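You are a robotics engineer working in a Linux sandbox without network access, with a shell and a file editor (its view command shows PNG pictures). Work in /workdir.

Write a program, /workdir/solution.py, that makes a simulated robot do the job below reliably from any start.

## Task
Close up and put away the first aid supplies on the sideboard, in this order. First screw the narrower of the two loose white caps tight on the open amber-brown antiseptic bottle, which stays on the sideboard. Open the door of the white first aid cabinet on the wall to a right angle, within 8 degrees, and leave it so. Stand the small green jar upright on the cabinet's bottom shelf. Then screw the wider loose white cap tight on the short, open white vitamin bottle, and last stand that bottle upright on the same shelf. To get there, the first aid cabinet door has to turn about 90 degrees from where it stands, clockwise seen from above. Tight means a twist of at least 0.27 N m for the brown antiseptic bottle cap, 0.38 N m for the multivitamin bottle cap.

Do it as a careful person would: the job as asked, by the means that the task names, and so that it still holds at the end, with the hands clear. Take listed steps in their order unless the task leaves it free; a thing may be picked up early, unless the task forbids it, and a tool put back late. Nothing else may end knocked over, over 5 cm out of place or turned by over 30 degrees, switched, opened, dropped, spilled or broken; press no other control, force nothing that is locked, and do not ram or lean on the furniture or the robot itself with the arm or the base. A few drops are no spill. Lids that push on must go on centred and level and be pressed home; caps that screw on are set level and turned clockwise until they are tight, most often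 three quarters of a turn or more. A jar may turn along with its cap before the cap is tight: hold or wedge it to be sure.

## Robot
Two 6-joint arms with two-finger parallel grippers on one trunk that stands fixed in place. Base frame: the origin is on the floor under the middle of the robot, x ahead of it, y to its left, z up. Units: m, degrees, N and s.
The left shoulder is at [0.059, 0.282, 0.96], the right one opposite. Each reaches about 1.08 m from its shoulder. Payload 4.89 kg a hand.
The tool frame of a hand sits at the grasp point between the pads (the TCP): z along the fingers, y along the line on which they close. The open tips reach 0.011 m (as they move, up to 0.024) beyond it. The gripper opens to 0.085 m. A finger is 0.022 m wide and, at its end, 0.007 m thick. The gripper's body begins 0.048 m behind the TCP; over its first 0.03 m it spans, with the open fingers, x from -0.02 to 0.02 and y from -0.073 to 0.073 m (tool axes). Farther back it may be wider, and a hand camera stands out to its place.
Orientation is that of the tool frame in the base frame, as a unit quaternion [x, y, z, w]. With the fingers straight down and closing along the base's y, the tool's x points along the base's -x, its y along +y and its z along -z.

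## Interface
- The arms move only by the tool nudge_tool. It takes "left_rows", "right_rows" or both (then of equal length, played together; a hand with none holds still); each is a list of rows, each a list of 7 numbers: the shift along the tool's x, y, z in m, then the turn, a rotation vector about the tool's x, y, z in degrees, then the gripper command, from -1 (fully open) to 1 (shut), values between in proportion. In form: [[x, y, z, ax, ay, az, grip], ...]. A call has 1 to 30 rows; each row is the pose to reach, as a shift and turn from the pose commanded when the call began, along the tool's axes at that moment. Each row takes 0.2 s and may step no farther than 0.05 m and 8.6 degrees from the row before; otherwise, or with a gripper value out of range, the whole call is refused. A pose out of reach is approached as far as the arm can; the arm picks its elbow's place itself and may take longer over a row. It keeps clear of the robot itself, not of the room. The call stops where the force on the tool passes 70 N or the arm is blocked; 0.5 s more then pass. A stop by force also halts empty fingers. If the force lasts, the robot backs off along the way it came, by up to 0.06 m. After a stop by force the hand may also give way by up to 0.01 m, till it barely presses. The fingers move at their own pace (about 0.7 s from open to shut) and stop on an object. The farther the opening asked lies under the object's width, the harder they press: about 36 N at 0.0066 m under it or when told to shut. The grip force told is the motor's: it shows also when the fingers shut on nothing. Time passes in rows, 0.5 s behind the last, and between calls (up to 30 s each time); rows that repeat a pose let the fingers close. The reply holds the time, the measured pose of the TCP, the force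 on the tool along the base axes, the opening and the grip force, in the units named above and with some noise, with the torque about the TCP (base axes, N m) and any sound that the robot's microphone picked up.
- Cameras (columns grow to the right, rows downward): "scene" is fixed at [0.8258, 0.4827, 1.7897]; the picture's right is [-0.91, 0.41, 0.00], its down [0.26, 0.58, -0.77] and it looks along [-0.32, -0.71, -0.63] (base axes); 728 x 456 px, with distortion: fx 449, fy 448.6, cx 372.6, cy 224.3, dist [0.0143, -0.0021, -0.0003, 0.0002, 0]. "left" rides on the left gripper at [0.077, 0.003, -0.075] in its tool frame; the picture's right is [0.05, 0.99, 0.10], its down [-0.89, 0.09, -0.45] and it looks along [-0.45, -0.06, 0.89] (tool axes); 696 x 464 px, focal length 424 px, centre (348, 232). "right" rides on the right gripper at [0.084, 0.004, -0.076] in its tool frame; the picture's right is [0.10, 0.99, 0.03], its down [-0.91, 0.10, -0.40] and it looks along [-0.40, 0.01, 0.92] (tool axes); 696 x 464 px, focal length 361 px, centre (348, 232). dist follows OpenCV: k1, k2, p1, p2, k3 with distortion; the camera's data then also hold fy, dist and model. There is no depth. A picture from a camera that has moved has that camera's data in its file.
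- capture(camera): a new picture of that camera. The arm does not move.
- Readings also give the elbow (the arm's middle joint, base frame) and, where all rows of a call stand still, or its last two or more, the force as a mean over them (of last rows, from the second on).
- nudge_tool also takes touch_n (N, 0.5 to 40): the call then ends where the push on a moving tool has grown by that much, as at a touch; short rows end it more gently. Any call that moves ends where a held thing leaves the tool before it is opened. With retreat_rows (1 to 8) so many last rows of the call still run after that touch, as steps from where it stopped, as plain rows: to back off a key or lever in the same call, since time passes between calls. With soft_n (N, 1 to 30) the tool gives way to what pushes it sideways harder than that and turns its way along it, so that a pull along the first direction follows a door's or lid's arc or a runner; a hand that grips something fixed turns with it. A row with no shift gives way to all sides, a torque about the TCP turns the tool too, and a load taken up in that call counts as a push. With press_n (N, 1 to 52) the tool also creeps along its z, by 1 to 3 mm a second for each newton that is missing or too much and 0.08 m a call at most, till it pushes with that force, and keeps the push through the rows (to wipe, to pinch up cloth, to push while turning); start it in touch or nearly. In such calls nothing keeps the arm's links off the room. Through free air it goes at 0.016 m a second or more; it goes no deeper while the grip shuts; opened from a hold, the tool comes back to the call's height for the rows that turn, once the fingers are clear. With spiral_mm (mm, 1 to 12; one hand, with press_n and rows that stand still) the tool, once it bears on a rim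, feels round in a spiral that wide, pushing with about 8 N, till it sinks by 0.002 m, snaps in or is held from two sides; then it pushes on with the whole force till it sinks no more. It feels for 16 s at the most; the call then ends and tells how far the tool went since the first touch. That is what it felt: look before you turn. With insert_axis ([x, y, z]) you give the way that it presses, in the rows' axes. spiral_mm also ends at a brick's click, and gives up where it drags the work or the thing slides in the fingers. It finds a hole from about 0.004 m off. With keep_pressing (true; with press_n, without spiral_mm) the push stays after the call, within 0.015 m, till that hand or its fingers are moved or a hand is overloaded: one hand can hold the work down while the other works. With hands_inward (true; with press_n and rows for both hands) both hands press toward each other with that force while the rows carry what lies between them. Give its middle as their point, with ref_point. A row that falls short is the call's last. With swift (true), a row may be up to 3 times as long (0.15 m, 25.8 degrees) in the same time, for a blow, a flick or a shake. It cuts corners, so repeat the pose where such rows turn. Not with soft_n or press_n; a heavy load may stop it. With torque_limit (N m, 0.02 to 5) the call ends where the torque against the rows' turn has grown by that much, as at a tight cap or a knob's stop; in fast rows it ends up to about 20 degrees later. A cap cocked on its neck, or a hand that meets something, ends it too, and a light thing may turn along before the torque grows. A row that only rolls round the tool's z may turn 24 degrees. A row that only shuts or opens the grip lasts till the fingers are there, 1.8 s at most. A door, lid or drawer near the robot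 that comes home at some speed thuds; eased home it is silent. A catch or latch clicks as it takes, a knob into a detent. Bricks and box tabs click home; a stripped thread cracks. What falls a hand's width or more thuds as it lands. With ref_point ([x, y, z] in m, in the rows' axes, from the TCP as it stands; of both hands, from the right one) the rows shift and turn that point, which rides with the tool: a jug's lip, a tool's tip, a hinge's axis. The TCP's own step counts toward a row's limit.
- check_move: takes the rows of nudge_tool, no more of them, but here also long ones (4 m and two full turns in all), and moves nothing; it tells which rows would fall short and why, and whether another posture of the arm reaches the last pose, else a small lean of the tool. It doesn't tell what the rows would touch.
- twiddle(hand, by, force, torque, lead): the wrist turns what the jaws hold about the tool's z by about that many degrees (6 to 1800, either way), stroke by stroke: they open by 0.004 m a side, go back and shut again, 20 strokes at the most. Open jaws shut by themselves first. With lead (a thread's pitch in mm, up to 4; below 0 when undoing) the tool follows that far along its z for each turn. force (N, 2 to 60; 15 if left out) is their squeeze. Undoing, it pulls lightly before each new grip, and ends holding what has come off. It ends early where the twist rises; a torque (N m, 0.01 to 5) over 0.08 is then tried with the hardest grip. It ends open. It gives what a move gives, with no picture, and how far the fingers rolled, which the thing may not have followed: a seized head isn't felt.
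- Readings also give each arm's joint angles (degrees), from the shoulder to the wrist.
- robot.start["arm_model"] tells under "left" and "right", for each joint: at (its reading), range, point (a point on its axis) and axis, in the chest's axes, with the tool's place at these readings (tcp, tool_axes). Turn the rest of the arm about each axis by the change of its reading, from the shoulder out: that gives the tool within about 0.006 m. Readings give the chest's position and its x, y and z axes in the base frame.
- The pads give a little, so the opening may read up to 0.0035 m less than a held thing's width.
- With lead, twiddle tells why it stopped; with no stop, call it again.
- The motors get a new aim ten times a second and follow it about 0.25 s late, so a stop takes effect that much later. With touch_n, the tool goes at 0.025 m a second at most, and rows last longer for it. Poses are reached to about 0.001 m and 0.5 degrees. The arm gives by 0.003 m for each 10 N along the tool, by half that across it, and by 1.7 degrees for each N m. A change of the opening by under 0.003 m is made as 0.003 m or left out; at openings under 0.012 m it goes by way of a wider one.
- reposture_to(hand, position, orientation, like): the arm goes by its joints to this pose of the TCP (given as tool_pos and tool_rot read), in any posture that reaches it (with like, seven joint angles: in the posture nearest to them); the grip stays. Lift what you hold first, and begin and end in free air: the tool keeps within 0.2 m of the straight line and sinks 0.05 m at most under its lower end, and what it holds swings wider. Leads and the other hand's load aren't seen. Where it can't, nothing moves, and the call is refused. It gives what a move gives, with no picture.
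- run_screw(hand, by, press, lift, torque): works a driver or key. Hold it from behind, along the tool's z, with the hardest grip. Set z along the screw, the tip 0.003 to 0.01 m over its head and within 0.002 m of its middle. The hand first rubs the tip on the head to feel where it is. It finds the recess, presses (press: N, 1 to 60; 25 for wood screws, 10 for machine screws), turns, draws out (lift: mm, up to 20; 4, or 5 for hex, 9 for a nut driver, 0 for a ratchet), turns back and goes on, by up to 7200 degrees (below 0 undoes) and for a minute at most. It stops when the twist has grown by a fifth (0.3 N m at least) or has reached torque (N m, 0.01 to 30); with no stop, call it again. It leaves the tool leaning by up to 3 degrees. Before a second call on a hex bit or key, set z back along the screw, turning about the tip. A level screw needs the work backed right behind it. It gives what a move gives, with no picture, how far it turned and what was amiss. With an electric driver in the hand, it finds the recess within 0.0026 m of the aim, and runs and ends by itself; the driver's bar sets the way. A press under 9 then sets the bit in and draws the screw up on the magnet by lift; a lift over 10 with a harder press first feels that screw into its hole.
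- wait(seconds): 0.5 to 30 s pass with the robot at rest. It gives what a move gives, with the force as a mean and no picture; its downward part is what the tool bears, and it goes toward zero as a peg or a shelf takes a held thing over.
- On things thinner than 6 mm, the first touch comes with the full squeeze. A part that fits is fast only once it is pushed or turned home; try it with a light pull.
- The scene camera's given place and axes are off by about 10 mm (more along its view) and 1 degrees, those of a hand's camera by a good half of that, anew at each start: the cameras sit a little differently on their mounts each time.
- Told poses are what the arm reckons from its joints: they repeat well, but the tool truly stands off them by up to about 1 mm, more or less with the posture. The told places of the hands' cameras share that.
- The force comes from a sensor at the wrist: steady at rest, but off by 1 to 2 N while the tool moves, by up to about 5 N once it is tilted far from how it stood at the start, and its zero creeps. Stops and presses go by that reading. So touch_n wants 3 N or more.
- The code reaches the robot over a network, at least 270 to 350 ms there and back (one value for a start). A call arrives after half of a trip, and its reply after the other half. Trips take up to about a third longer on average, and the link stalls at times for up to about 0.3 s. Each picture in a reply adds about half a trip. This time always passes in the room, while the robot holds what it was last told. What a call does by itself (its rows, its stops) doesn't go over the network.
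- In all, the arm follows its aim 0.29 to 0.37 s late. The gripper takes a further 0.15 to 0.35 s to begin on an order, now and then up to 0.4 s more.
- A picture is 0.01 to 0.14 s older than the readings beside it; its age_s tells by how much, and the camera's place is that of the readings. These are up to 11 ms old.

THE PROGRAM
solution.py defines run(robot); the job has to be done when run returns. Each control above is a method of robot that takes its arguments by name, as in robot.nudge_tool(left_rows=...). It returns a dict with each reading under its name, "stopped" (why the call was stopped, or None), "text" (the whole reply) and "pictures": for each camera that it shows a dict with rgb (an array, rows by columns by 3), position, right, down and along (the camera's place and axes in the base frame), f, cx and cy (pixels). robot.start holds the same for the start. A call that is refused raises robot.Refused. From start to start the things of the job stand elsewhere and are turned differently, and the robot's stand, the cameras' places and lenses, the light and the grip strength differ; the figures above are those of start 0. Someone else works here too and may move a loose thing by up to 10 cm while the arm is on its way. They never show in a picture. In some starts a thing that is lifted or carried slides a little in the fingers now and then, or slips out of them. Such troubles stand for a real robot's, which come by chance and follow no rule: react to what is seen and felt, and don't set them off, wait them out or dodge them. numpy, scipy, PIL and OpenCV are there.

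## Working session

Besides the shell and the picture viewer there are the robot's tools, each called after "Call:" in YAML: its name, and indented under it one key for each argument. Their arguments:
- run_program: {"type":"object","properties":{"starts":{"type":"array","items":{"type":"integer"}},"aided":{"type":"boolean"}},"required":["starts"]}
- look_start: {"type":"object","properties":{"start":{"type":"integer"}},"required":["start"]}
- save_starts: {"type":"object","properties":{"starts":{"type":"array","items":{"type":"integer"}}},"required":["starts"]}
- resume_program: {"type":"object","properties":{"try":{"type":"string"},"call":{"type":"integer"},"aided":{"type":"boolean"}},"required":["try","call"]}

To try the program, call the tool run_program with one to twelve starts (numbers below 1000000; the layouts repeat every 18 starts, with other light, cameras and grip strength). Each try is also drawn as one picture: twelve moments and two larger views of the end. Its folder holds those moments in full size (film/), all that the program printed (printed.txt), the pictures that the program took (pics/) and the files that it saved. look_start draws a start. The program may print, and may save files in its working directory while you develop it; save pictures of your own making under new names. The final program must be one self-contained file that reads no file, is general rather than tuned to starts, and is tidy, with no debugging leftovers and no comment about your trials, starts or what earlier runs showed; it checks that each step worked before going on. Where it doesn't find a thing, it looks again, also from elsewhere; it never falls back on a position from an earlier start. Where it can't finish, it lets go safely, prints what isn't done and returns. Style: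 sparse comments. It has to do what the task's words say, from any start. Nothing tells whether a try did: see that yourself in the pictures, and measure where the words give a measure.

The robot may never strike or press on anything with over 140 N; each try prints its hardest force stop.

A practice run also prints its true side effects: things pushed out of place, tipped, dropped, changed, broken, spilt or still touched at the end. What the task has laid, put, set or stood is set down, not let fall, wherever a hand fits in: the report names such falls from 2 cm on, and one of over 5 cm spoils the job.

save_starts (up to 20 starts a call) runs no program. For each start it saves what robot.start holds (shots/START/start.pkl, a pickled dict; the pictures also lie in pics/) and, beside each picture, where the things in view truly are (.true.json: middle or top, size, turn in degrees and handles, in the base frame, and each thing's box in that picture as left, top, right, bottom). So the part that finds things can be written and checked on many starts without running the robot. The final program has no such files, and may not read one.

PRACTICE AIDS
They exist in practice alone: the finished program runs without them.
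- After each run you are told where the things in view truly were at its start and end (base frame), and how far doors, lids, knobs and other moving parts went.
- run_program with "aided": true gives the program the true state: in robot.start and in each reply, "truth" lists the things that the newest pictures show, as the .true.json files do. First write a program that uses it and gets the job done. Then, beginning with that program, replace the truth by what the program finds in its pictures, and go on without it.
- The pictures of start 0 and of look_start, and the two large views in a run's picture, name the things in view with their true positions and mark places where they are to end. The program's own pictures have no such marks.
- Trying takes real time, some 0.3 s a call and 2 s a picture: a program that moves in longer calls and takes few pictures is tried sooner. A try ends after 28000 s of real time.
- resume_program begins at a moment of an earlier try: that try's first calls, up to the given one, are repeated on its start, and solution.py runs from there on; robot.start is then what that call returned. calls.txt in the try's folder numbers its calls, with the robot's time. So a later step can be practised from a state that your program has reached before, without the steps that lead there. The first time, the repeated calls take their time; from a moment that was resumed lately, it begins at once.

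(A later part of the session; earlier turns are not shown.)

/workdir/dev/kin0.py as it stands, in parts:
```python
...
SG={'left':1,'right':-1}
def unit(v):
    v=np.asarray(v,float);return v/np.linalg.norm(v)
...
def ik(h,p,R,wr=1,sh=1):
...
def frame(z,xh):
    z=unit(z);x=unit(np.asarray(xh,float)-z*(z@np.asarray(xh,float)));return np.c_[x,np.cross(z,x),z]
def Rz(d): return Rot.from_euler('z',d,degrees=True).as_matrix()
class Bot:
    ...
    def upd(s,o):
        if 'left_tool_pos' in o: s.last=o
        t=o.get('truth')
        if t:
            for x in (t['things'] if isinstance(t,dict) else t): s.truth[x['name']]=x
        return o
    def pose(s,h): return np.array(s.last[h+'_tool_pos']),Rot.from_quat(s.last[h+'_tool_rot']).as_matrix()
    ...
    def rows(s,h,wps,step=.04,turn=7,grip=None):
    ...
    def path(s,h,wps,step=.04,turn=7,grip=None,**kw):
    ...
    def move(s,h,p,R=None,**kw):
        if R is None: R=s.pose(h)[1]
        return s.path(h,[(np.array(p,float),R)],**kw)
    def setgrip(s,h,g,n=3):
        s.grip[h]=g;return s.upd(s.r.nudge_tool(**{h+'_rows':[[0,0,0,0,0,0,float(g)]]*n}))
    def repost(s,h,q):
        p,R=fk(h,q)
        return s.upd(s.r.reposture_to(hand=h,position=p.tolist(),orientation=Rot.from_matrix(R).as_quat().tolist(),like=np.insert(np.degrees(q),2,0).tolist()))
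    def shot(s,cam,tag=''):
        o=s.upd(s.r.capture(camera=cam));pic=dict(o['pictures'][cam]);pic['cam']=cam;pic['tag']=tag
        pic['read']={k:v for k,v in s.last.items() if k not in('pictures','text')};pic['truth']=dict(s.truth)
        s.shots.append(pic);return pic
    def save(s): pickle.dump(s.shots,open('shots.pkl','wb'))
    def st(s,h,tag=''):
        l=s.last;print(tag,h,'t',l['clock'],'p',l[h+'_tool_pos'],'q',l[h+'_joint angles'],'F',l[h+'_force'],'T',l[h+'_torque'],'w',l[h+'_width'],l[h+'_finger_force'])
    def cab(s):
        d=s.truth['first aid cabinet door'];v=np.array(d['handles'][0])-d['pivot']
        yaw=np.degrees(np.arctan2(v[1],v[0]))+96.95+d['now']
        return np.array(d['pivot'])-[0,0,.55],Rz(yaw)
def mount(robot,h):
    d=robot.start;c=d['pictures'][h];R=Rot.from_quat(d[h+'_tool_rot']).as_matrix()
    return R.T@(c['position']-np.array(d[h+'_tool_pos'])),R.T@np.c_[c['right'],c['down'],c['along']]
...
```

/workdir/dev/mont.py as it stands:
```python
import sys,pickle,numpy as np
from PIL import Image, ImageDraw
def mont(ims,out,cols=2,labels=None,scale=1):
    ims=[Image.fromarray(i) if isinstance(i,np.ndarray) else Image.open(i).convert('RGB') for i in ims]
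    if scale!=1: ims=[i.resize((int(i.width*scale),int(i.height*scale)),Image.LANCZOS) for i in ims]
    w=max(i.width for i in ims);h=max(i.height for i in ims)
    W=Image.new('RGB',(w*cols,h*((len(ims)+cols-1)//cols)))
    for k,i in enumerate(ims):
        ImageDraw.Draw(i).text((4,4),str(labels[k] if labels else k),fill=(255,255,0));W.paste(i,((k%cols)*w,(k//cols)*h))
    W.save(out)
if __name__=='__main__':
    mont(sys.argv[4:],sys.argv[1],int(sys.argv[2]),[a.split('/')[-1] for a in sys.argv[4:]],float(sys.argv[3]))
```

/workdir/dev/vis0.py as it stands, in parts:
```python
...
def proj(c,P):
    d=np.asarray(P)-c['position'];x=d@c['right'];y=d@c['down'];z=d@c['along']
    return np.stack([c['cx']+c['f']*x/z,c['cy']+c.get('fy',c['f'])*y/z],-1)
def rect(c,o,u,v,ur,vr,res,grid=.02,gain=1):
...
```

View /workdir/view/a.png

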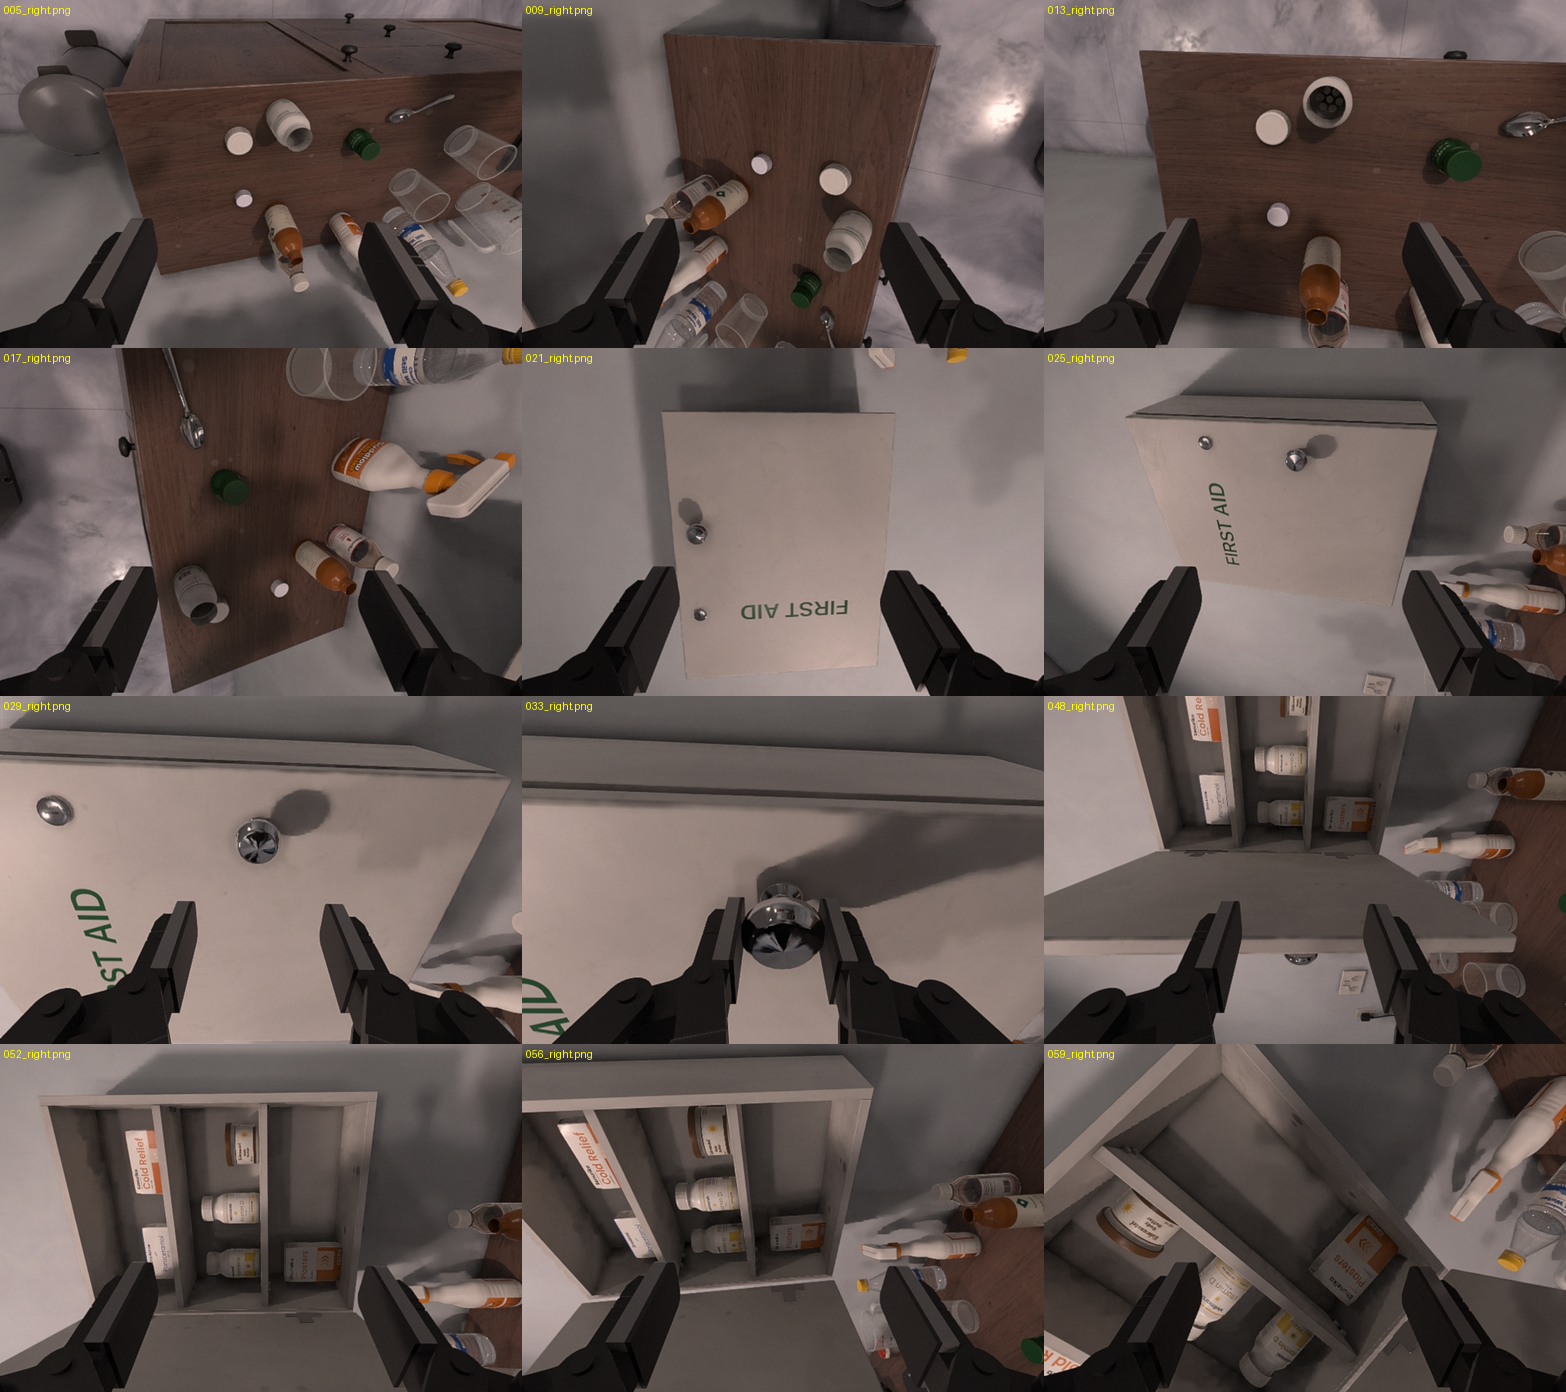

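```bash
cd /workdir; sed -n 28,40p runs/005_start3/calls.txt; cat > dev/e3.py <<'E'
def extra(o): return {k:v for k,v in o.items() if k[:5] not in('left_','right','chest','text','truth','pictu','left ')}
def run(robot):
    b=Bot(robot);h='right'
    o=b.upd(robot.wait(seconds=.5));b.grip[h]=-.3
    p,R=b.pose(h);b.st(h)
    o=robot.check_move(right_rows=b.rows(h,[(p-R[:,2]*.11,R)]));print(o)
    o=robot.check_move(right_rows=b.rows(h,[(p+R[:,2]*.01,R)]));print(o)
    o=robot.check_move(right_rows=b.rows(h,[(p+R[:,2]*.5,R)]));print(o)
    o=b.move(h,p-R[:,2]*.11,R);print(o['text'][-400:],extra(o))
E
cat dev/kin0.py dev/e3.py > solution.py
```

```text
28 52.5 s nudge_tool
29 54.7 s nudge_tool
30 58.4 s nudge_tool
31 63.0 s nudge_tool
32 67.2 s nudge_tool
33 70.2 s nudge_tool
34 70.5 s capture
35 71.9 s nudge_tool
36 74.3 s nudge_tool
37 74.7 s capture
38 76.7 s nudge_tool
39 78.3 s nudge_tool
40 78.6 s capture
```

Call:
resume_program:
  try: "005_start3"
  call: 33

```text
start 3: the program ran to its end; ended at 74 s after 5 calls; force stops 0; side effects: none; picture: runs/006_start3/film.png
truly, at the start (base frame, m): brown antiseptic bottle middle [0.84, 0.097, 0.871], turned -32.0 degrees; first aid cabinet door middle [0.851, 0.089, 1.355], turned to 0.0 degrees (shut 0.0, open 105.0); green balm jar middle [0.666, 0.225, 0.83], turned 99.0 degrees; multivitamin bottle middle [0.624, 0.066, 0.853], turned 93.0 degrees
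truly, at the end (base frame, m): brown antiseptic bottle middle [0.84, 0.097, 0.871], turned -32.0 degrees; first aid cabinet door middle [0.647, 0.224, 1.355], turned to 85.7 degrees (shut 0.0, open 105.0); green balm jar middle [0.666, 0.225, 0.83], turned 99.0 degrees; bottom first aid cabinet shelf top [0.924, 0.099, 1.137], turned -83.0 degrees; multivitamin bottle middle [0.624, 0.066, 0.853], turned 93.0 degrees; vitamin D bottle middle [0.911, 0.206, 1.335], turned -82.0 degrees; vitamin D bottle cap middle [0.911, 0.206, 1.377], turned -82.0 degrees; box of plasters middle [0.911, 0.206, 1.19], turned -82.0 degrees; vitamin D bottle middle [0.924, 0.099, 1.335], turned -85.0 degrees; paracetamol box middle [0.914, 0.18, 1.467], turned -83.0 degrees
truly, parts that move: first aid cabinet door turns from 0 (shut) to 105 (open) degrees: 0 at the start, 0 to 85.8 on the way, 85.7 at the end; surface cleaner bottle trigger turns from 0 (shut) to 20 (open) degrees: -0 at the start, -0 to -0 on the way, -0 at the end
 right t 71.5 p [0.5015, 0.2299, 1.3129] q [62.7, 45.8, 0.0, 50.0, 183.1, 160.4, -86.2] F [9.8, 14.8, 1.0] T [0.94, -1.14, -1.23] w 0.0544 0.0
{'stopped': None, 'text': "right hand would fall short: row 1, 2, 3 (row 1: the arm would meet the robot's body; short by 0.043 m and 1.0 degrees; no clear posture reaches the last pose from here; it does with the tool turned by [-2.0, -15.0, 0.0] degrees about the base axes)", 'right hand would fall short': "row 1, 2, 3 (row 1: the arm would meet the robot's body; short by 0.043 m and 1.0 degrees; no clear posture reaches the last pose from here; it does with the tool turned by [-2.0, -15.0, 0.0] degrees about the base axes)", 'pictures': {}}
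{'stopped': None, 'text': 'every row is in reach', 'every row is in reach': '', 'pictures': {}}
{'stopped': None, 'text': 'right hand would fall short: row 7, 8, 9, 10, 11, 12, 13 (row 7: joint 3 at its end (1 is at the shoulder); short by 0.011 m and 0.0 degrees; no clear posture reaches the last pose from here)', 'right hand would fall short': 'row 7, 8, 9, 10, 11, 12, 13 (row 7: joint 3 at its end (1 is at the shoulder); short by 0.011 m and 0.0 degrees; no clear posture reaches the last pose from here)', 'pictures': {}}
2.6, 47.1, 0.0, 48.8, 187.8, 159.9, -90.1]
right_elbow: [0.197, -0.1398, 1.2489]
right hand out of reach, approached as far as the arm can: row 1 (row 1: the arm would meet the robot's body; short by 0.041 m and 0.0 degrees)
right joints allow a turn about the tool's z of: [130.0, 0.0]
chest position: [-0.0002, -0.0006, 0.9602]
chest axes: [[1.0, 0.0, 0.0], [0.0, 1.0, 0.0006], [0.0, -0.0006, 1.0]] {'stopped': None, 'clock': 73.8}
```

```bash
cd /workdir; cat >> dev/kin0.py <<'E'
KNOWN=('tool_pos','tool_rot','force','torque','width','finger_force','joint angles','elbow')
def extra(o): return {k:v for k,v in o.items() if k.split('_',1)[-1] not in KNOWN and k not in('text','truth','pictures','chest position','chest axes','clock')}
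E
cat > dev/e4.py <<'E'
def run(robot):
    b=Bot(robot);O,C=b.cab();W=lambda *v:O+C@np.array(v,float);V=lambda *v:C@np.array(v,float)
    M={h:mount(robot,h) for h in SG};Z=np.array([0,0,1.])
    def tr():
        for n in('multivitamin bottle','multivitamin bottle cap'):
            t=b.truth[n];print('   ',n,t['centre'],t['yaw'],t['tilt'],[ (k,v) for k,v in t.items() if k not in('name','centre','yaw','tilt','size')])
    try:
        D=frame([0,0,-1],[-1,0,0])
        b.move('right',[.5,-.2,1.2],D)
        b.move('left',[.45,.35,1.2],D)
        v=np.array(b.truth['multivitamin bottle']['centre']);z0=v[2]-.048;v[2]=z0+.045
        RH=frame([1,-.3,-.1],Z)
        b.repost('left',ik('left',v-RH[:,2]*.12+Z*.15,RH,-1));b.st('left')
        b.move('left',v-RH[:,2]*.1,RH);b.setgrip('left',-1,1);b.shot('left')
        o=b.move('left',v-RH[:,2]*.005,RH,step=.02);b.st('left');b.shot('left');b.setgrip('left',1,1);b.st('left');b.shot('left')
        b.move('left',b.pose('left')[0]+Z*.003);b.move('left',b.pose('left')[0]+[0,.04,0],step=.01);o=b.move('left',b.pose('left')[0]-Z*.006,touch_n=3,step=.001);b.st('left');print(extra(o))
        c=np.array([.672,0,z0+.025]);h='right';R=Rz(30)@D
        b.move(h,c+Z*.17,R);b.shot(h);tr();c[:2]=b.truth['multivitamin bottle cap']['centre'][:2]
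        R=Rz(-50)@D
        b.move(h,c+Z*.17,R,grip=-.5);o=b.move(h,c+Z*.04,R);print(extra(o));b.setgrip(h,-.5,1);b.shot(h);o=b.move(h,c,R,touch_n=5);print(extra(o));b.st(h)
        b.setgrip(h,.1,1);b.st(h);b.shot(h)
        b.move(h,c+Z*.12,R);b.st(h);b.shot(h);tr()
        v=np.array(b.truth['multivitamin bottle']['centre']);v[2]=z0+.096+.025+.008
        R=Rz(150)@D
        o=b.path(h,[(v+Z*.1,Rz(-50)@D),(v+Z*.1,Rz(50)@D),(v+Z*.1,R),(v,R)]);print(extra(o));b.setgrip(h,.1,1);b.st(h);b.shot(h);b.shot('left');tr()
        o=b.move(h,v-Z*.03,R,touch_n=4,step=.002);print(extra(o));b.st(h);b.shot('left');tr()
        o=b.upd(robot.nudge_tool(right_rows=[[0,0,0,0,0,0,.1]]*5,press_n=8));print(extra(o));b.st(h)
        for i in range(8):
            o=b.upd(robot.twiddle(hand=h,by=60,force=20,torque=.6,lead=3));print(extra(o));b.st(h);b.st('left');b.shot('left');tr()
    finally: b.save()
E
cat dev/kin0.py dev/e4.py > solution.py
```

```text
(no output)
```

Call:
run_program:
  starts: [3]
  aided: true

```text
start 3: the program ran to its end; ended at 165 s after 48 calls; force stops 0; side effects: pill bottle is still touched; picture: runs/007_start3/film.png
truly, at the start (base frame, m): brown antiseptic bottle middle [0.84, 0.097, 0.871], turned -32.0 degrees; first aid cabinet door middle [0.851, 0.089, 1.355], turned to 0.0 degrees (shut 0.0, open 105.0); green balm jar middle [0.666, 0.225, 0.83], turned 99.0 degrees; multivitamin bottle middle [0.624, 0.066, 0.853], turned 93.0 degrees
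truly, at the end (base frame, m): brown antiseptic bottle middle [0.84, 0.097, 0.871], turned -32.0 degrees; first aid cabinet door middle [0.851, 0.089, 1.355], turned to 0.0 degrees (shut 0.0, open 105.0); green balm jar middle [0.666, 0.225, 0.83], turned 99.0 degrees; multivitamin bottle middle [0.624, 0.106, 0.853], turned 90.0 degrees; multivitamin bottle cap middle [0.624, 0.105, 0.896], turned -30.0 degrees; balm jar lid middle [0.666, 0.225, 0.852], turned 99.0 degrees; brown antiseptic bottle cap middle [0.797, 0.022, 0.813], turned 89.0 degrees; lid middle [0.914, 0.122, 0.935], turned -132.0 degrees; medicine bottle middle [0.914, 0.122, 0.873], turned -132.0 degrees; surface cleaner bottle middle [0.9, 0.282, 0.918], turned -131.0 degrees; tumbler middle [0.777, 0.395, 0.851], turned -93.0 degrees; water bottle middle [0.886, 0.423, 0.912], turned -32.0 degrees; right sideboard door middle [0.597, 0.05, 0.43], turned to 0.0 degrees (shut 0.0, open 108.0); lid middle [0.886, 0.423, 1.015], turned -32.0 degrees
truly, parts that move: first aid cabinet door turns from 0 (shut) to 105 (open) degrees: 0 at the start, 0 to 0 on the way, 0 at the end; right sideboard door turns from 0 (shut) to 108 (open) degrees: 0 at the start, 0 to 0 on the way, 0 at the end
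ce': [1.4, 7.31, -4.63], 'right_mean force': [0.13, 0.09, 0.21], 'fingers rolled': 60.0, 'strokes': 2}
 right t 106.7 p [0.6253, 0.1044, 0.9113] q [32.7, 42.5, 0.0, 65.4, 107.6, 89.7, 121.6] F [-0.1, 0.3, 0.0] T [-0.05, -0.03, 0.01] w 0.064 0.3
 left t 106.7 p [0.6186, 0.1074, 0.8503] q [17.5, 31.2, 0.0, 122.2, 58.0, -91.0, -0.2] F [1.3, 7.5, -4.8] T [-0.22, -0.53, -1.08] w 0.0476 89.7
    multivitamin bottle [0.625, 0.106, 0.854] 91.0 0 [('foot_top_z', [0.805, 0.902])]
    multivitamin bottle cap [0.625, 0.105, 0.896] -17.0 0 [('foot_top_z', [0.887, 0.905])]
{'stopped': 'the twist at the wrist rose to the torque asked for', 'left_mean force': [1.41, 7.5, -4.86], 'right_mean force': [-0.02, 0.25, 0.03], 'fingers rolled': 8.0, 'strokes': 2}
 right t 128.2 p [0.6251, 0.1045, 0.9117] q [32.7, 42.5, 0.0, 65.3, 107.5, 89.6, 134.7] F [-0.3, 0.6, 0.0] T [-0.09, -0.04, 0.0] w 0.064 0.1
 left t 128.2 p [0.6186, 0.1077, 0.8502] q [17.5, 31.2, 0.0, 122.3, 58.0, -90.9, -0.1] F [1.4, 7.5, -4.7] T [-0.22, -0.52, -1.08] w 0.0476 89.1
    multivitamin bottle [0.625, 0.106, 0.853] 90.0 0 [('foot_top_z', [0.805, 0.902])]
    multivitamin bottle cap [0.625, 0.106, 0.896] -30.0 0 [('foot_top_z', [0.887, 0.905])]
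{'stopped': 'the twist at the wrist rose to the torque asked for', 'left_mean force': [1.42, 7.17, -4.45], 'right_mean force': [-0.06, 0.1, 0.15], 'fingers rolled': 1.0, 'strokes': 2}
 right t 150.2 p [0.625, 0.1043, 0.9124] q [32.7, 42.4, 0.0, 65.3, 107.4, 89.7, 91.3] F [-0.1, -0.1, 0.4] T [0.01, -0.01, 0.0] w 0.0636 0.1
 left t 150.2 p [0.6183, 0.1078, 0.8501] q [17.5, 31.2, 0.0, 122.3, 58.2, -91.0, -0.1] F [1.2, 7.1, -4.6] T [-0.21, -0.52, -1.04] w 0.0476 88.9
    multivitamin bottle [0.625, 0.106, 0.853] 90.0 0 [('foot_top_z', [0.805, 0.902])]
    multivitamin bottle cap [0.625, 0.106, 0.896] -31.0 0 [('foot_top_z', [0.887, 0.905])]
{'stopped': 'the twist at the wrist rose to the torque asked for', 'left_mean force': [1.35, 7.49, -4.35], 'right_mean force': [0.07, 0.16, 0.29], 'fingers rolled': 1.0, 'strokes': 2}
 right t 164.4 p [0.6251, 0.1044, 0.9129] q [32.8, 42.3, 0.0, 65.4, 107.6, 89.7, 92.6] F [-0.1, 0.2, 0.2] T [-0.03, 0.0, 0.02] w 0.0636 0.1
 left t 164.4 p [0.6181, 0.1073, 0.85] q [17.7, 31.3, 0.0, 122.2, 58.2, -91.5, -0.1] F [1.3, 7.8, -4.4] T [-0.22, -0.51, -1.14] w 0.0476 88.4
    multivitamin bottle [0.624, 0.106, 0.853] 90.0 0 [('foot_top_z', [0.805, 0.901])]
    multivitamin bottle cap [0.624, 0.105, 0.896] -30.0 0 [('foot_top_z', [0.887, 0.905])]
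```

```bash
cd /workdir; sed -e "s/\"[a-z]* joints allow[^]]*\]//g" -e 's/ q \[[^]]*\]//' -e "s/'[a-z]*_mean force': \[[^]]*\]//g" -e "s/\[('foot_top_z',//" runs/007_start3/printed.txt | cut -c1-200 | head -52; python3 dev/mont.py view/a.png 4 0.55 $(ls runs/007_start3/pics/*.png | grep -v /000_ | sed -n '1,11p;18p')
```

```text
 left t 9.8 p [0.5097, 0.1003, 1.0116] F [1.1, 7.2, -3.8] T [-0.18, -0.45, -1.02] w 0.0852 0.1
 left t 15.3 p [0.6191, 0.0678, 0.8506] F [1.0, 7.2, -4.4] T [-0.21, -0.51, -1.04] w 0.0852 0.0
 left t 18.7 p [0.619, 0.0676, 0.8505] F [0.6, 7.6, -4.4] T [-0.22, -0.53, -1.08] w 0.048 91.7
STOP left stopped in row 7 (left hand): the force on the tool changed by as much as was asked; the commanded pose now lies on the row's line, as far along as the tool got
 left t 24.4 p [0.6186, 0.1074, 0.8504] F [1.4, 7.0, -3.6] T [-0.2, -0.49, -1.03] w 0.048 91.5
{'stopped': "stopped in row 7 (left hand): the force on the tool changed by as much as was asked; the commanded pose now lies on the row's line, as far along as the tool got", , 'stopped in row 7 (lef
    multivitamin bottle [0.625, 0.106, 0.853] 93.0 0  [0.805, 0.901])]
    multivitamin bottle cap [0.672, 0.0, 0.814] 83.0 0  [0.805, 0.823])]
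{'stopped': None, }
{'stopped': None, }
 right t 37.5 p [0.6719, -0.0002, 0.8302] F [0.2, 0.1, 0.6] T [-0.01, 0.04, 0.01] w 0.0644 0.1
 right t 40.0 p [0.672, -0.0002, 0.8303] F [-0.1, 0.1, 0.2] T [-0.01, 0.0, 0.01] w 0.0432 55.1
 right t 42.1 p [0.6711, 0.0006, 0.9496] F [-0.5, 0.0, -0.7] T [-0.01, -0.07, -0.01] w 0.0432 55.2
    multivitamin bottle [0.625, 0.106, 0.853] 93.0 0  [0.805, 0.901])]
    multivitamin bottle cap [0.671, 0.0, 0.934] 83.0 0  [0.924, 0.943])]
{'stopped': None, }
 right t 53.2 p [0.6246, 0.1061, 0.9343] F [-0.3, -0.2, 0.6] T [0.02, -0.05, 0.0] w 0.0432 55.2
    multivitamin bottle [0.625, 0.106, 0.853] 92.0 0  [0.805, 0.901])]
    multivitamin bottle cap [0.624, 0.107, 0.918] -77.0 0  [0.909, 0.927])]
STOP right stopped in row 7 (right hand): the force on the tool changed by as much as was asked; the commanded pose now lies on the row's line, as far along as the tool got
{'stopped': "stopped in row 7 (right hand): the force on the tool changed by as much as was asked; the commanded pose now lies on the row's line, as far along as the tool got", , 'stopped in row 7 (ri
 right t 56.5 p [0.6247, 0.1063, 0.9263] F [-0.1, -0.1, 1.4] T [0.0, -0.02, 0.0] w 0.0432 55.5
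    multivitamin bottle [0.625, 0.106, 0.853] 92.0 0  [0.805, 0.901])]
    multivitamin bottle cap [0.624, 0.107, 0.91] -77.0 0  [0.901, 0.919])]
{'stopped': None, , , }
 right t 59.0 p [0.625, 0.1063, 0.9261] F [-1.5, -0.2, 8.3] T [-0.16, -0.13, -0.01] w 0.0432 55.4
{'stopped': None, , , 'fingers rolled': 60.0, 'strokes': 1}
 right t 65.9 p [0.6256, 0.1051, 0.9127] F [0.2, -0.1, 0.5] T [0.01, 0.03, 0.01] w 0.0636 0.0
 left t 65.9 p [0.6186, 0.1074, 0.8503] F [0.7, 7.2, -4.9] T [-0.23, -0.55, -1.01] w 0.0476 89.7
    multivitamin bottle [0.625, 0.106, 0.854] 91.0 1  [0.805, 0.902])]
    multivitamin bottle cap [0.625, 0.105, 0.899] -137.0 1  [0.89, 0.908])]
{'stopped': None, , , 'fingers rolled': 60.0, 'strokes': 1}
 right t 74.3 p [0.6255, 0.105, 0.9123] F [0.1, -0.1, 0.4] T [0.0, 0.02, 0.0] w 0.0636 0.2
 left t 74.3 p [0.6186, 0.1074, 0.8503] F [0.8, 7.1, -4.9] T [-0.22, -0.54, -1.01] w 0.0476 89.8
    multivitamin bottle [0.625, 0.106, 0.854] 91.0 1  [0.805, 0.902])]
    multivitamin bottle cap [0.625, 0.105, 0.898] 162.0 1  [0.889, 0.907])]
{'stopped': None, , , 'fingers rolled': 60.0, 'strokes': 1}
 right t 82.3 p [0.6256, 0.1051, 0.9119] F [0.1, -0.1, -0.2] T [0.0, 0.01, 0.0] w 0.0636 0.1
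 left t 82.3 p [0.6186, 0.1074, 0.8503] F [1.2, 7.6, -4.7] T [-0.22, -0.52, -1.09] w 0.0476 89.6
    multivitamin bottle [0.625, 0.106, 0.854] 91.0 1  [0.805, 0.902])]
    multivitamin bottle cap [0.625, 0.105, 0.898] 102.0 1  [0.888, 0.907])]
{'stopped': None, , , 'fingers rolled': 60.0, 'strokes': 1}
 right t 90.3 p [0.6257, 0.1046, 0.9115] F [0.3, 0.3, 0.2] T [-0.03, 0.05, 0.01] w 0.0636 0.0
 left t 90.3 p [0.6186, 0.1074, 0.8503] F [1.0, 7.8, -4.5] T [-0.21, -0.5, -1.1] w 0.0476 89.9
    multivitamin bottle [0.625, 0.106, 0.854] 91.0 0  [0.805, 0.902])]
    multivitamin bottle cap [0.625, 0.105, 0.897] 42.0 0  [0.888, 0.906])]
{'stopped': None, , , 'fingers rolled': 60.0, 'strokes': 2}
 right t 106.7 p [0.6253, 0.1044, 0.9113] F [-0.1, 0.3, 0.0] T [-0.05, -0.03, 0.01] w 0.064 0.3
 left t 106.7 p [0.6186, 0.1074, 0.8503] F [1.3, 7.5, -4.8] T [-0.22, -0.53, -1.08] w 0.0476 89.7
    multivitamin bottle [0.625, 0.106, 0.854] 91.0 0  [0.805, 0.902])]
    multivitamin bottle cap [0.625, 0.105, 0.896] -17.0 0  [0.887, 0.905])]
{'stopped': 'the twist at the wrist rose to the torque asked for', , , 'fingers rolled': 8.0, 'strokes': 2}
```

View /workdir/view/a.png

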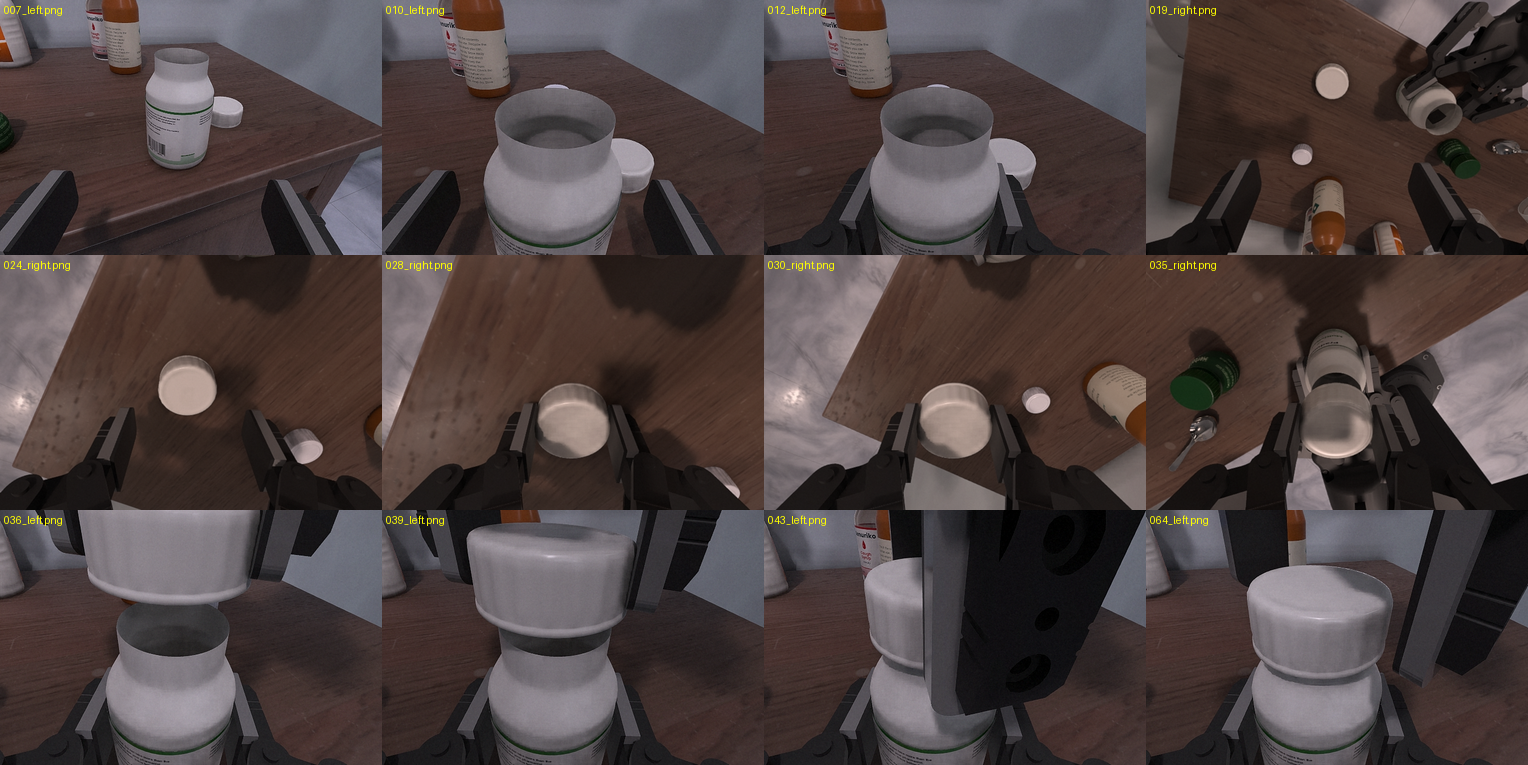

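```bash
cd /workdir; cat > dev/ba0.py <<'E'
exec(open('/workdir/dev/vis0.py').read())
from scipy.optimize import least_squares
def feats(rgb):
    g=cv2.cvtColor(rgb,cv2.COLOR_RGB2GRAY).astype(np.float32)
    g=np.log(cv2.GaussianBlur(g,(0,0),.6)+8);g=g-cv2.GaussianBlur(g,(0,0),12)
    g=(128+127*np.tanh(g*2.5)).astype(np.uint8)
    k,d=cv2.SIFT_create(3000,contrastThreshold=.012,edgeThreshold=12,enable_precise_upscale=True).detectAndCompute(g,None)
    d=np.sqrt(d/d.sum(1,keepdims=True))
    return np.array([x.pt for x in k])+.5,d,np.array([x.size for x in k])
def tool(c):
    h=c['cam'];return np.array(c['read'][h+'_tool_pos']),Rot.from_quat(c['read'][h+'_tool_rot']).as_matrix()
def cam(c,x):
    R=Rot.from_matrix(np.c_[c['right'],c['down'],c['along']]).as_matrix()
    return c['position']+R@x[:3],R@Rot.from_rotvec(x[3:6]).as_matrix()
def rays(c,x,uv):
    p,R=cam(c,x);f=c['f']*(1+(x[6] if len(x)>6 else 0));d=np.c_[(uv-[c['cx'],c['cy']])/f,np.ones(len(uv))]
    if len(x)>7: d[:,:2]*=1+x[7]*(d[:,:2]**2).sum(1,keepdims=True)
    d=d@R.T
    return p,d/np.linalg.norm(d,axis=1,keepdims=True)
def gap(a,b,ua,ub,x):
    p,d=rays(a,x,ua);q,e=rays(b,x,ub);n=np.cross(d,e);nn=np.linalg.norm(n,axis=1)+1e-9
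    s=(np.cross(q-p,e)*n).sum(1)/nn**2;t=(np.cross(q-p,d)*n).sum(1)/nn**2
    return n@(q-p)/nn/np.hypot(s,t)*a['f'],s,t,(p+d*s[:,None]+q+e*t[:,None])/2
def calib(S,n=6,verbose=True):
    F=[feats(c['rgb']) for c in S];pairs=[]
    for i in range(len(S)):
        for j in range(i):
            sim=F[i][1]@F[j][1].T;k=sim.argmax(1);r=np.arange(len(k));best=sim[r,k].copy();mut=sim.argmax(0)[k]==r;sim[r,k]=0
            ok=mut&(np.sqrt(np.maximum(2-2*best,0))<.85*np.sqrt(2-2*sim.max(1)))
            ua,ub=F[i][0][ok],F[j][0][k[ok]]
            g,s,t,P=gap(S[i],S[j],ua,ub,np.zeros(6));ok=(abs(g)<15)&(s>.15)&(t>.15)&(s<2.5)&(np.linalg.norm(ua-ub,axis=1)>3)
            if ok.sum()>5: pairs.append((i,j,ua[ok],ub[ok]))
    sig=np.array([.006]*3+[.01]*3+[.02,.05])[:n]
    res=lambda x:np.concatenate([gap(S[i],S[j],a,b,x)[0] for i,j,a,b in pairs]+[.4*x/sig])
    x=np.zeros(n)
    for sc in (3,1,.5):
        r=least_squares(res,x,loss='cauchy',f_scale=sc,x_scale=sig);x=r.x
    if verbose:
        print([(i,j,len(a),int((abs(gap(S[i],S[j],a,b,x)[0])<1).sum())) for i,j,a,b in pairs])
        print(x*1000,np.sqrt(np.diag(np.linalg.inv(r.jac.T@r.jac)))*400,np.median(abs(r.fun)))
    P=np.concatenate([g[3][abs(g[0])<.7] for g in (gap(S[i],S[j],a,b,x) for i,j,a,b in pairs)])
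    return x,P
def fixed(c,x):
    p,R=cam(c,x);return dict(c,position=p,right=R[:,0],down=R[:,1],along=R[:,2])
if __name__=='__main__':
    S=pickle.load(open('runs/005_start3/shots.pkl','rb'));S=[c for c in S if c['cam']=='right']
    s0=pickle.load(open('shots/3/start.pkl','rb'))['pictures']['right']
    for SS,n in (([s0]+S[:4],6),([s0]+S,8),([s0]+S,6)):
        t=time.time();x,P=calib(SS,n);z=P[abs(P[:,2]-.805)<.008,2];print(time.time()-t,len(z),np.median(z),np.percentile(z,[25,75]),np.median(P[abs(P[:,2])<.05,2]))
    np.save('dev/x3r.npy',x)
E
python3 dev/ba0.py
```

```text
[(1, 0, 125, 86), (2, 0, 48, 29), (2, 1, 225, 180), (3, 0, 44, 39), (3, 1, 98, 79), (3, 2, 126, 118), (4, 0, 34, 25), (4, 1, 34, 21), (4, 2, 48, 32), (4, 3, 81, 75)]
[-1.731  -3.3306 -2.9659  5.0642  2.2936  8.539 ] [0.2358 0.1536 0.7937 0.4028 0.4095 0.9097] 0.2931014585549314
1.1243999004364014 459 0.8051868922005186 [0.8041 0.8063] 0.005496857257385412
[(1, 0, 125, 87), (2, 0, 48, 29), (2, 1, 225, 181), (3, 0, 44, 39), (3, 1, 98, 79), (3, 2, 126, 118), (4, 0, 34, 25), (4, 1, 34, 21), (4, 2, 48, 30), (4, 3, 81, 75), (6, 1, 10, 6), (6, 2, 40, 39), (6, 5, 58, 52), (7, 5, 26, 15), (7, 6, 38, 28), (8, 6, 7, 4), (8, 7, 13, 8), (9, 0, 9, 6), (9, 1, 40, 31), (9, 2, 24, 19), (9, 3, 14, 10), (9, 4, 10, 5), (9, 6, 25, 18), (10, 1, 6, 5), (10, 3, 7, 6), (10, 4, 7, 0), (10, 6, 26, 16), (10, 7, 7, 1), (10, 9, 188, 157), (11, 0, 9, 0), (11, 1, 12, 6), (11, 2, 51, 44), (11, 3, 13, 6), (11, 6, 42, 27), (11, 7, 9, 5), (11, 9, 107, 80), (11, 10, 90, 55), (12, 3, 9, 8), (12, 4, 6, 5), (12, 7, 6, 2), (12, 8, 7, 1), (12, 9, 35, 26), (12, 10, 96, 75), (12, 11, 38, 22)]
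[-1.5303 -3.2993 -2.7701  5.2752  2.0569 10.1352  0.1954  0.3118] [0.1299 0.1209 0.478  0.2624 0.2465 0.2522 0.7855 1.0711] 0.3303401018067732
3.9859185218811035 620 0.8049846622287756 [0.8038 0.8062] 0.00459469718249228
[(1, 0, 125, 86), (2, 0, 48, 29), (2, 1, 225, 181), (3, 0, 44, 38), (3, 1, 98, 79), (3, 2, 126, 118), (4, 0, 34, 25), (4, 1, 34, 21), (4, 2, 48, 30), (4, 3, 81, 75), (6, 1, 10, 6), (6, 2, 40, 39), (6, 5, 58, 52), (7, 5, 26, 15), (7, 6, 38, 28), (8, 6, 7, 4), (8, 7, 13, 8), (9, 0, 9, 6), (9, 1, 40, 31), (9, 2, 24, 19), (9, 3, 14, 10), (9, 4, 10, 5), (9, 6, 25, 18), (10, 1, 6, 5), (10, 3, 7, 6), (10, 4, 7, 0), (10, 6, 26, 16), (10, 7, 7, 1), (10, 9, 188, 157), (11, 0, 9, 0), (11, 1, 12, 6), (11, 2, 51, 44), (11, 3, 13, 6), (11, 6, 42, 27), (11, 7, 9, 5), (11, 9, 107, 80), (11, 10, 90, 55), (12, 3, 9, 8), (12, 4, 6, 5), (12, 7, 6, 2), (12, 8, 7, 1), (12, 9, 35, 26), (12, 10, 96, 75), (12, 11, 38, 22)]
[-1.5317 -3.3099 -2.7635  5.2608  2.0634 10.1493] [0.1289 0.1155 0.1359 0.2545 0.2439 0.2476] 0.32980936778666936
3.3125996589660645 620 0.8049818669036964 [0.8038 0.8062] 0.004379803944526195
```

```bash
cd /workdir; cat > dev/t3.py <<'E'
__name__='x'
exec(open('/workdir/dev/ba0.py').read())
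S=pickle.load(open('runs/005_start3/shots.pkl','rb'));S=[c for c in S if c['cam']=='right'];x=np.load('dev/x3r.npy');S=[fixed(c,x) for c in S]
O=np.array([.822,.267,.805]);C=Rz(9.3);W=lambda *v:O+C@np.array(v,float)
X,Y,Z=C.T
ims=[rect(S[0],O,-Y,-X,(-.25,.5),(-.2,.36),.0011,.05,1.5),rect(S[4],W(-.008,0,0),-Y,-Z,(-.04,.4),(-.82,-.28),.001,.04,1.),rect(S[9],W(.01,0,0),-Y,-Z,(-.04,.4),(-.82,-.28),.001,.04,1.5),rect(S[5],W(0,-.36,0),X,-Z,(-.06,.2),(-.82,-.28),.001,.04,1.5)]
H=max(i.shape[0] for i in ims)
cv2.imwrite('view/a.png',np.hstack([np.pad(i,((0,H-i.shape[0]),(0,0),(0,0))) for i in ims])[...,::-1])
T=pickle.load(open('runs/007_start3/shots.pkl','rb'))[-1]['truth'];T.update(S[-1]['truth'])
for k,v in T.items():
    if 'size' in v: print(k,C.T@(np.array(v.get('centre',v.get('top')))-O),v['size'],np.array(v.get('foot_top_z',[0]))-.805)
E
python3 dev/t3.py
```

```text
brown antiseptic bottle [-0.0097 -0.1707  0.066 ] [0.05, 0.05, 0.132] [0.    0.132]
green balm jar [-0.1607 -0.0162  0.025 ] [0.043, 0.043, 0.05] [0.   0.05]
multivitamin bottle [-0.2279 -0.1664  0.048 ] [0.052, 0.052, 0.096] [0.    0.096]
teaspoon [-0.2086  0.1061  0.007 ] [0.14, 0.029, 0.014] [0.    0.014]
balm jar lid [-0.1607 -0.0162  0.047 ] [0.036, 0.036, 0.013] [0.041 0.054]
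tumbler [-0.1156  0.2408  0.046 ] [0.08, 0.078, 0.092] [0.    0.092]
multivitamin bottle cap [-0.1912 -0.2392  0.009 ] [0.044, 0.044, 0.018] [0.    0.018]
brown antiseptic bottle cap [-0.0643 -0.2377  0.008 ] [0.03, 0.03, 0.016] [0.    0.016]
lid [ 0.0674 -0.158   0.13  ] [0.033, 0.033, 0.02] [0.12 0.14]
medicine bottle [ 0.0674 -0.158   0.068 ] [0.054, 0.054, 0.136] [0.    0.136]
surface cleaner bottle [0.0794 0.0022 0.113 ] [0.099, 0.052, 0.225] [0.    0.225]
water bottle [0.0884 0.1436 0.107 ] [0.064, 0.064, 0.213] [0.    0.213]
white tablet [-0.2298 -0.1782  0.006 ] [0.01, 0.01, 0.004] [0.004 0.009]
bottom first aid cabinet shelf [ 0.0735 -0.1823  0.332 ] [0.328, 0.1] [-0.805]
vitamin D bottle [ 0.078  -0.0746  0.53  ] [0.052, 0.052, 0.096] [0.482 0.578]
vitamin D bottle cap [ 0.078  -0.0746  0.572 ] [0.044, 0.044, 0.018] [0.563 0.581]
box of plasters [ 0.078  -0.0746  0.385 ] [0.072, 0.026, 0.105] [0.332 0.437]
paracetamol box [ 0.0767 -0.1007  0.662 ] [0.105, 0.022, 0.062] [0.631 0.693]
body butter jar [ 0.0689 -0.291   0.506 ] [0.064, 0.064, 0.049] [0.482 0.531]
cold relief box [ 0.0691 -0.2647  0.662 ] [0.105, 0.022, 0.062] [0.631 0.693]
```

View /workdir/view/a.png

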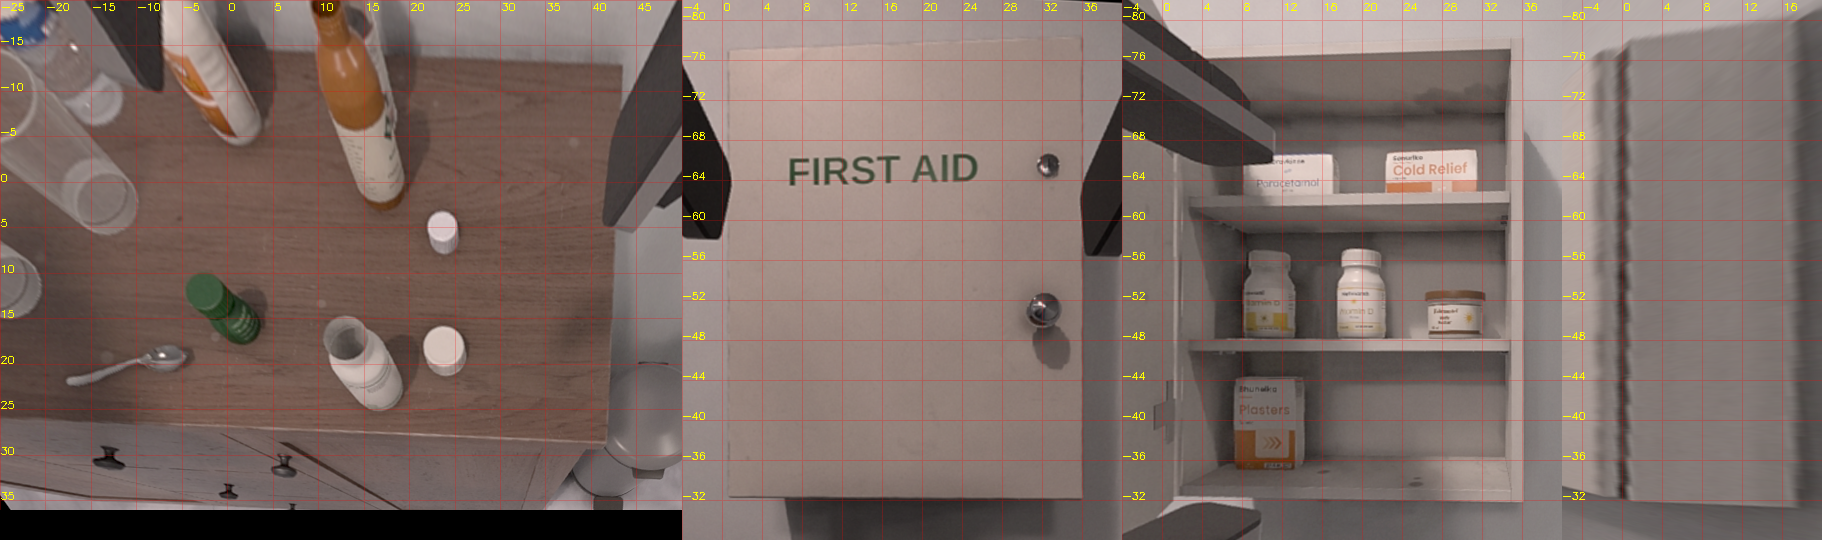

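```bash
cd /workdir; cat > dev/t3.py <<'E'
__name__='x'
exec(open('/workdir/dev/ba0.py').read())
S=pickle.load(open('runs/005_start3/shots.pkl','rb'));S=[c for c in S if c['cam']=='right'];x=np.load('dev/x3r.npy');S=[fixed(c,x) for c in S]
O=np.array([.822,.267,.805]);C=Rz(7.0);W=lambda *v:O+C@np.array(v,float)
X,Y,Z=C.T
from scipy.ndimage import map_coordinates
def line(c,a,b,n,w=.012):
    t=np.linspace(0,1,40);s=np.arange(-w,w,.0002);P=a+t[:,None,None]*(b-a)+s[None,:,None]*n
    uv=proj(c,O+P@C.T)-.5;g=np.stack([map_coordinates(cv2.GaussianBlur(c['rgb'][...,k].astype(float),(0,0),.7),[uv[...,1],uv[...,0]],order=3) for k in range(3)],-1)
    d=np.linalg.norm(np.gradient(g,axis=1),axis=-1);e=s[d.argmax(1)]
    r=least_squares(lambda p:p[0]*(1-t)+p[1]*t-e,[np.median(e)]*2,loss='cauchy',f_scale=.0004);return a+n*r.x[0],b+n*r.x[1],round(np.median(abs(r.fun)),4)
A=lambda *v:np.array(v,float)
for x0 in (0,):
  for i in (4,5):
    print(x0,i,*line(S[i],A(x0,-.358,.33),A(x0,-.358,.77),A(0,1,0),.006),*line(S[i],A(x0,0,.33),A(x0,0,.77),A(0,1,0)))
    print(x0,i,*line(S[i],A(x0,0,.32),A(x0,-.35,.32),A(0,0,1)),*line(S[i],A(x0,0,.78),A(x0,-.35,.78),A(0,0,1)))
for i in (0,1,2):
    print(i,*line(S[i],A(-.275,.1,0),A(-.275,-.4,0),A(1,0,0)),*line(S[i],A(.145,-.2,0),A(.145,-.4,0),A(1,0,0)),*line(S[i],A(-.26,-.425,0),A(.1,-.425,0),A(0,1,0)))
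T=pickle.load(open('runs/007_start3/shots.pkl','rb'))
L=[c for c in T if c['cam']=='left']
def side(c,p,h,res=.0003):
    u=unit(np.cross(p-c['position'],Z));return rect(c,p,u,-Z,(-.04,.04),(-h,.012),res,.01,1.5)
ims=[rect(S[4],W(0,0,0),-Y,-Z,(-.02,.38),(-.8,-.3),.001,.04,1.),rect(S[9],W(.018,0,0),-Y,-Z,(-.02,.38),(-.8,-.3),.001,.04,1.5),side(L[0],np.array([.624,.066,.805]),.138),side(S[0],np.array([.84,.097,.805]),.138),side(S[1],np.array([.666,.225,.805]),.138)]
H=max(i.shape[0] for i in ims)
cv2.imwrite('view/a.png',np.hstack([np.pad(i,((0,H-i.shape[0]),(0,0),(0,0))) for i in ims])[...,::-1])
E
python3 dev/t3.py; sed -i 's/+96.95+/+94.65+/' dev/kin0.py
```

```text
0 4 [ 0.     -0.3572  0.33  ] [ 0.    -0.359  0.77 ] 0.0002 [ 0.     -0.0011  0.33  ] [ 0.     -0.0013  0.77  ] 0.0005
0 4 [0.     0.     0.3225] [ 0.    -0.35   0.323] 0.0002 [0.     0.     0.7763] [ 0.    -0.35   0.779] 0.0003
0 5 [ 0.     -0.3627  0.33  ] [ 0.     -0.3622  0.77  ] 0.0001 [0.     0.0007 0.33  ] [ 0.     -0.0013  0.77  ] 0.0009
0 5 [0.     0.     0.3209] [ 0.     -0.35    0.3232] 0.0003 [0.     0.     0.7735] [ 0.     -0.35    0.7787] 0.0007
0 [-0.2667  0.1     0.    ] [-0.2681 -0.4     0.    ] 0.0004 [ 0.1477 -0.2     0.    ] [ 0.1466 -0.4     0.    ] 0.0002 [-0.26   -0.4288  0.    ] [ 0.1    -0.4278  0.    ] 0.0005
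1 [-0.2721  0.1     0.    ] [-0.2735 -0.4     0.    ] 0.0004 [ 0.1472 -0.2     0.    ] [ 0.1467 -0.4     0.    ] 0.0002 [-0.26  -0.431  0.   ] [ 0.1    -0.4303  0.    ] 0.0004
2 [-0.2694  0.1     0.    ] [-0.2707 -0.4     0.    ] 0.0001 [ 0.1476 -0.2     0.    ] [ 0.1467 -0.4     0.    ] 0.0003 [-0.26   -0.4279  0.    ] [ 0.1    -0.4282  0.    ] 0.0002
```

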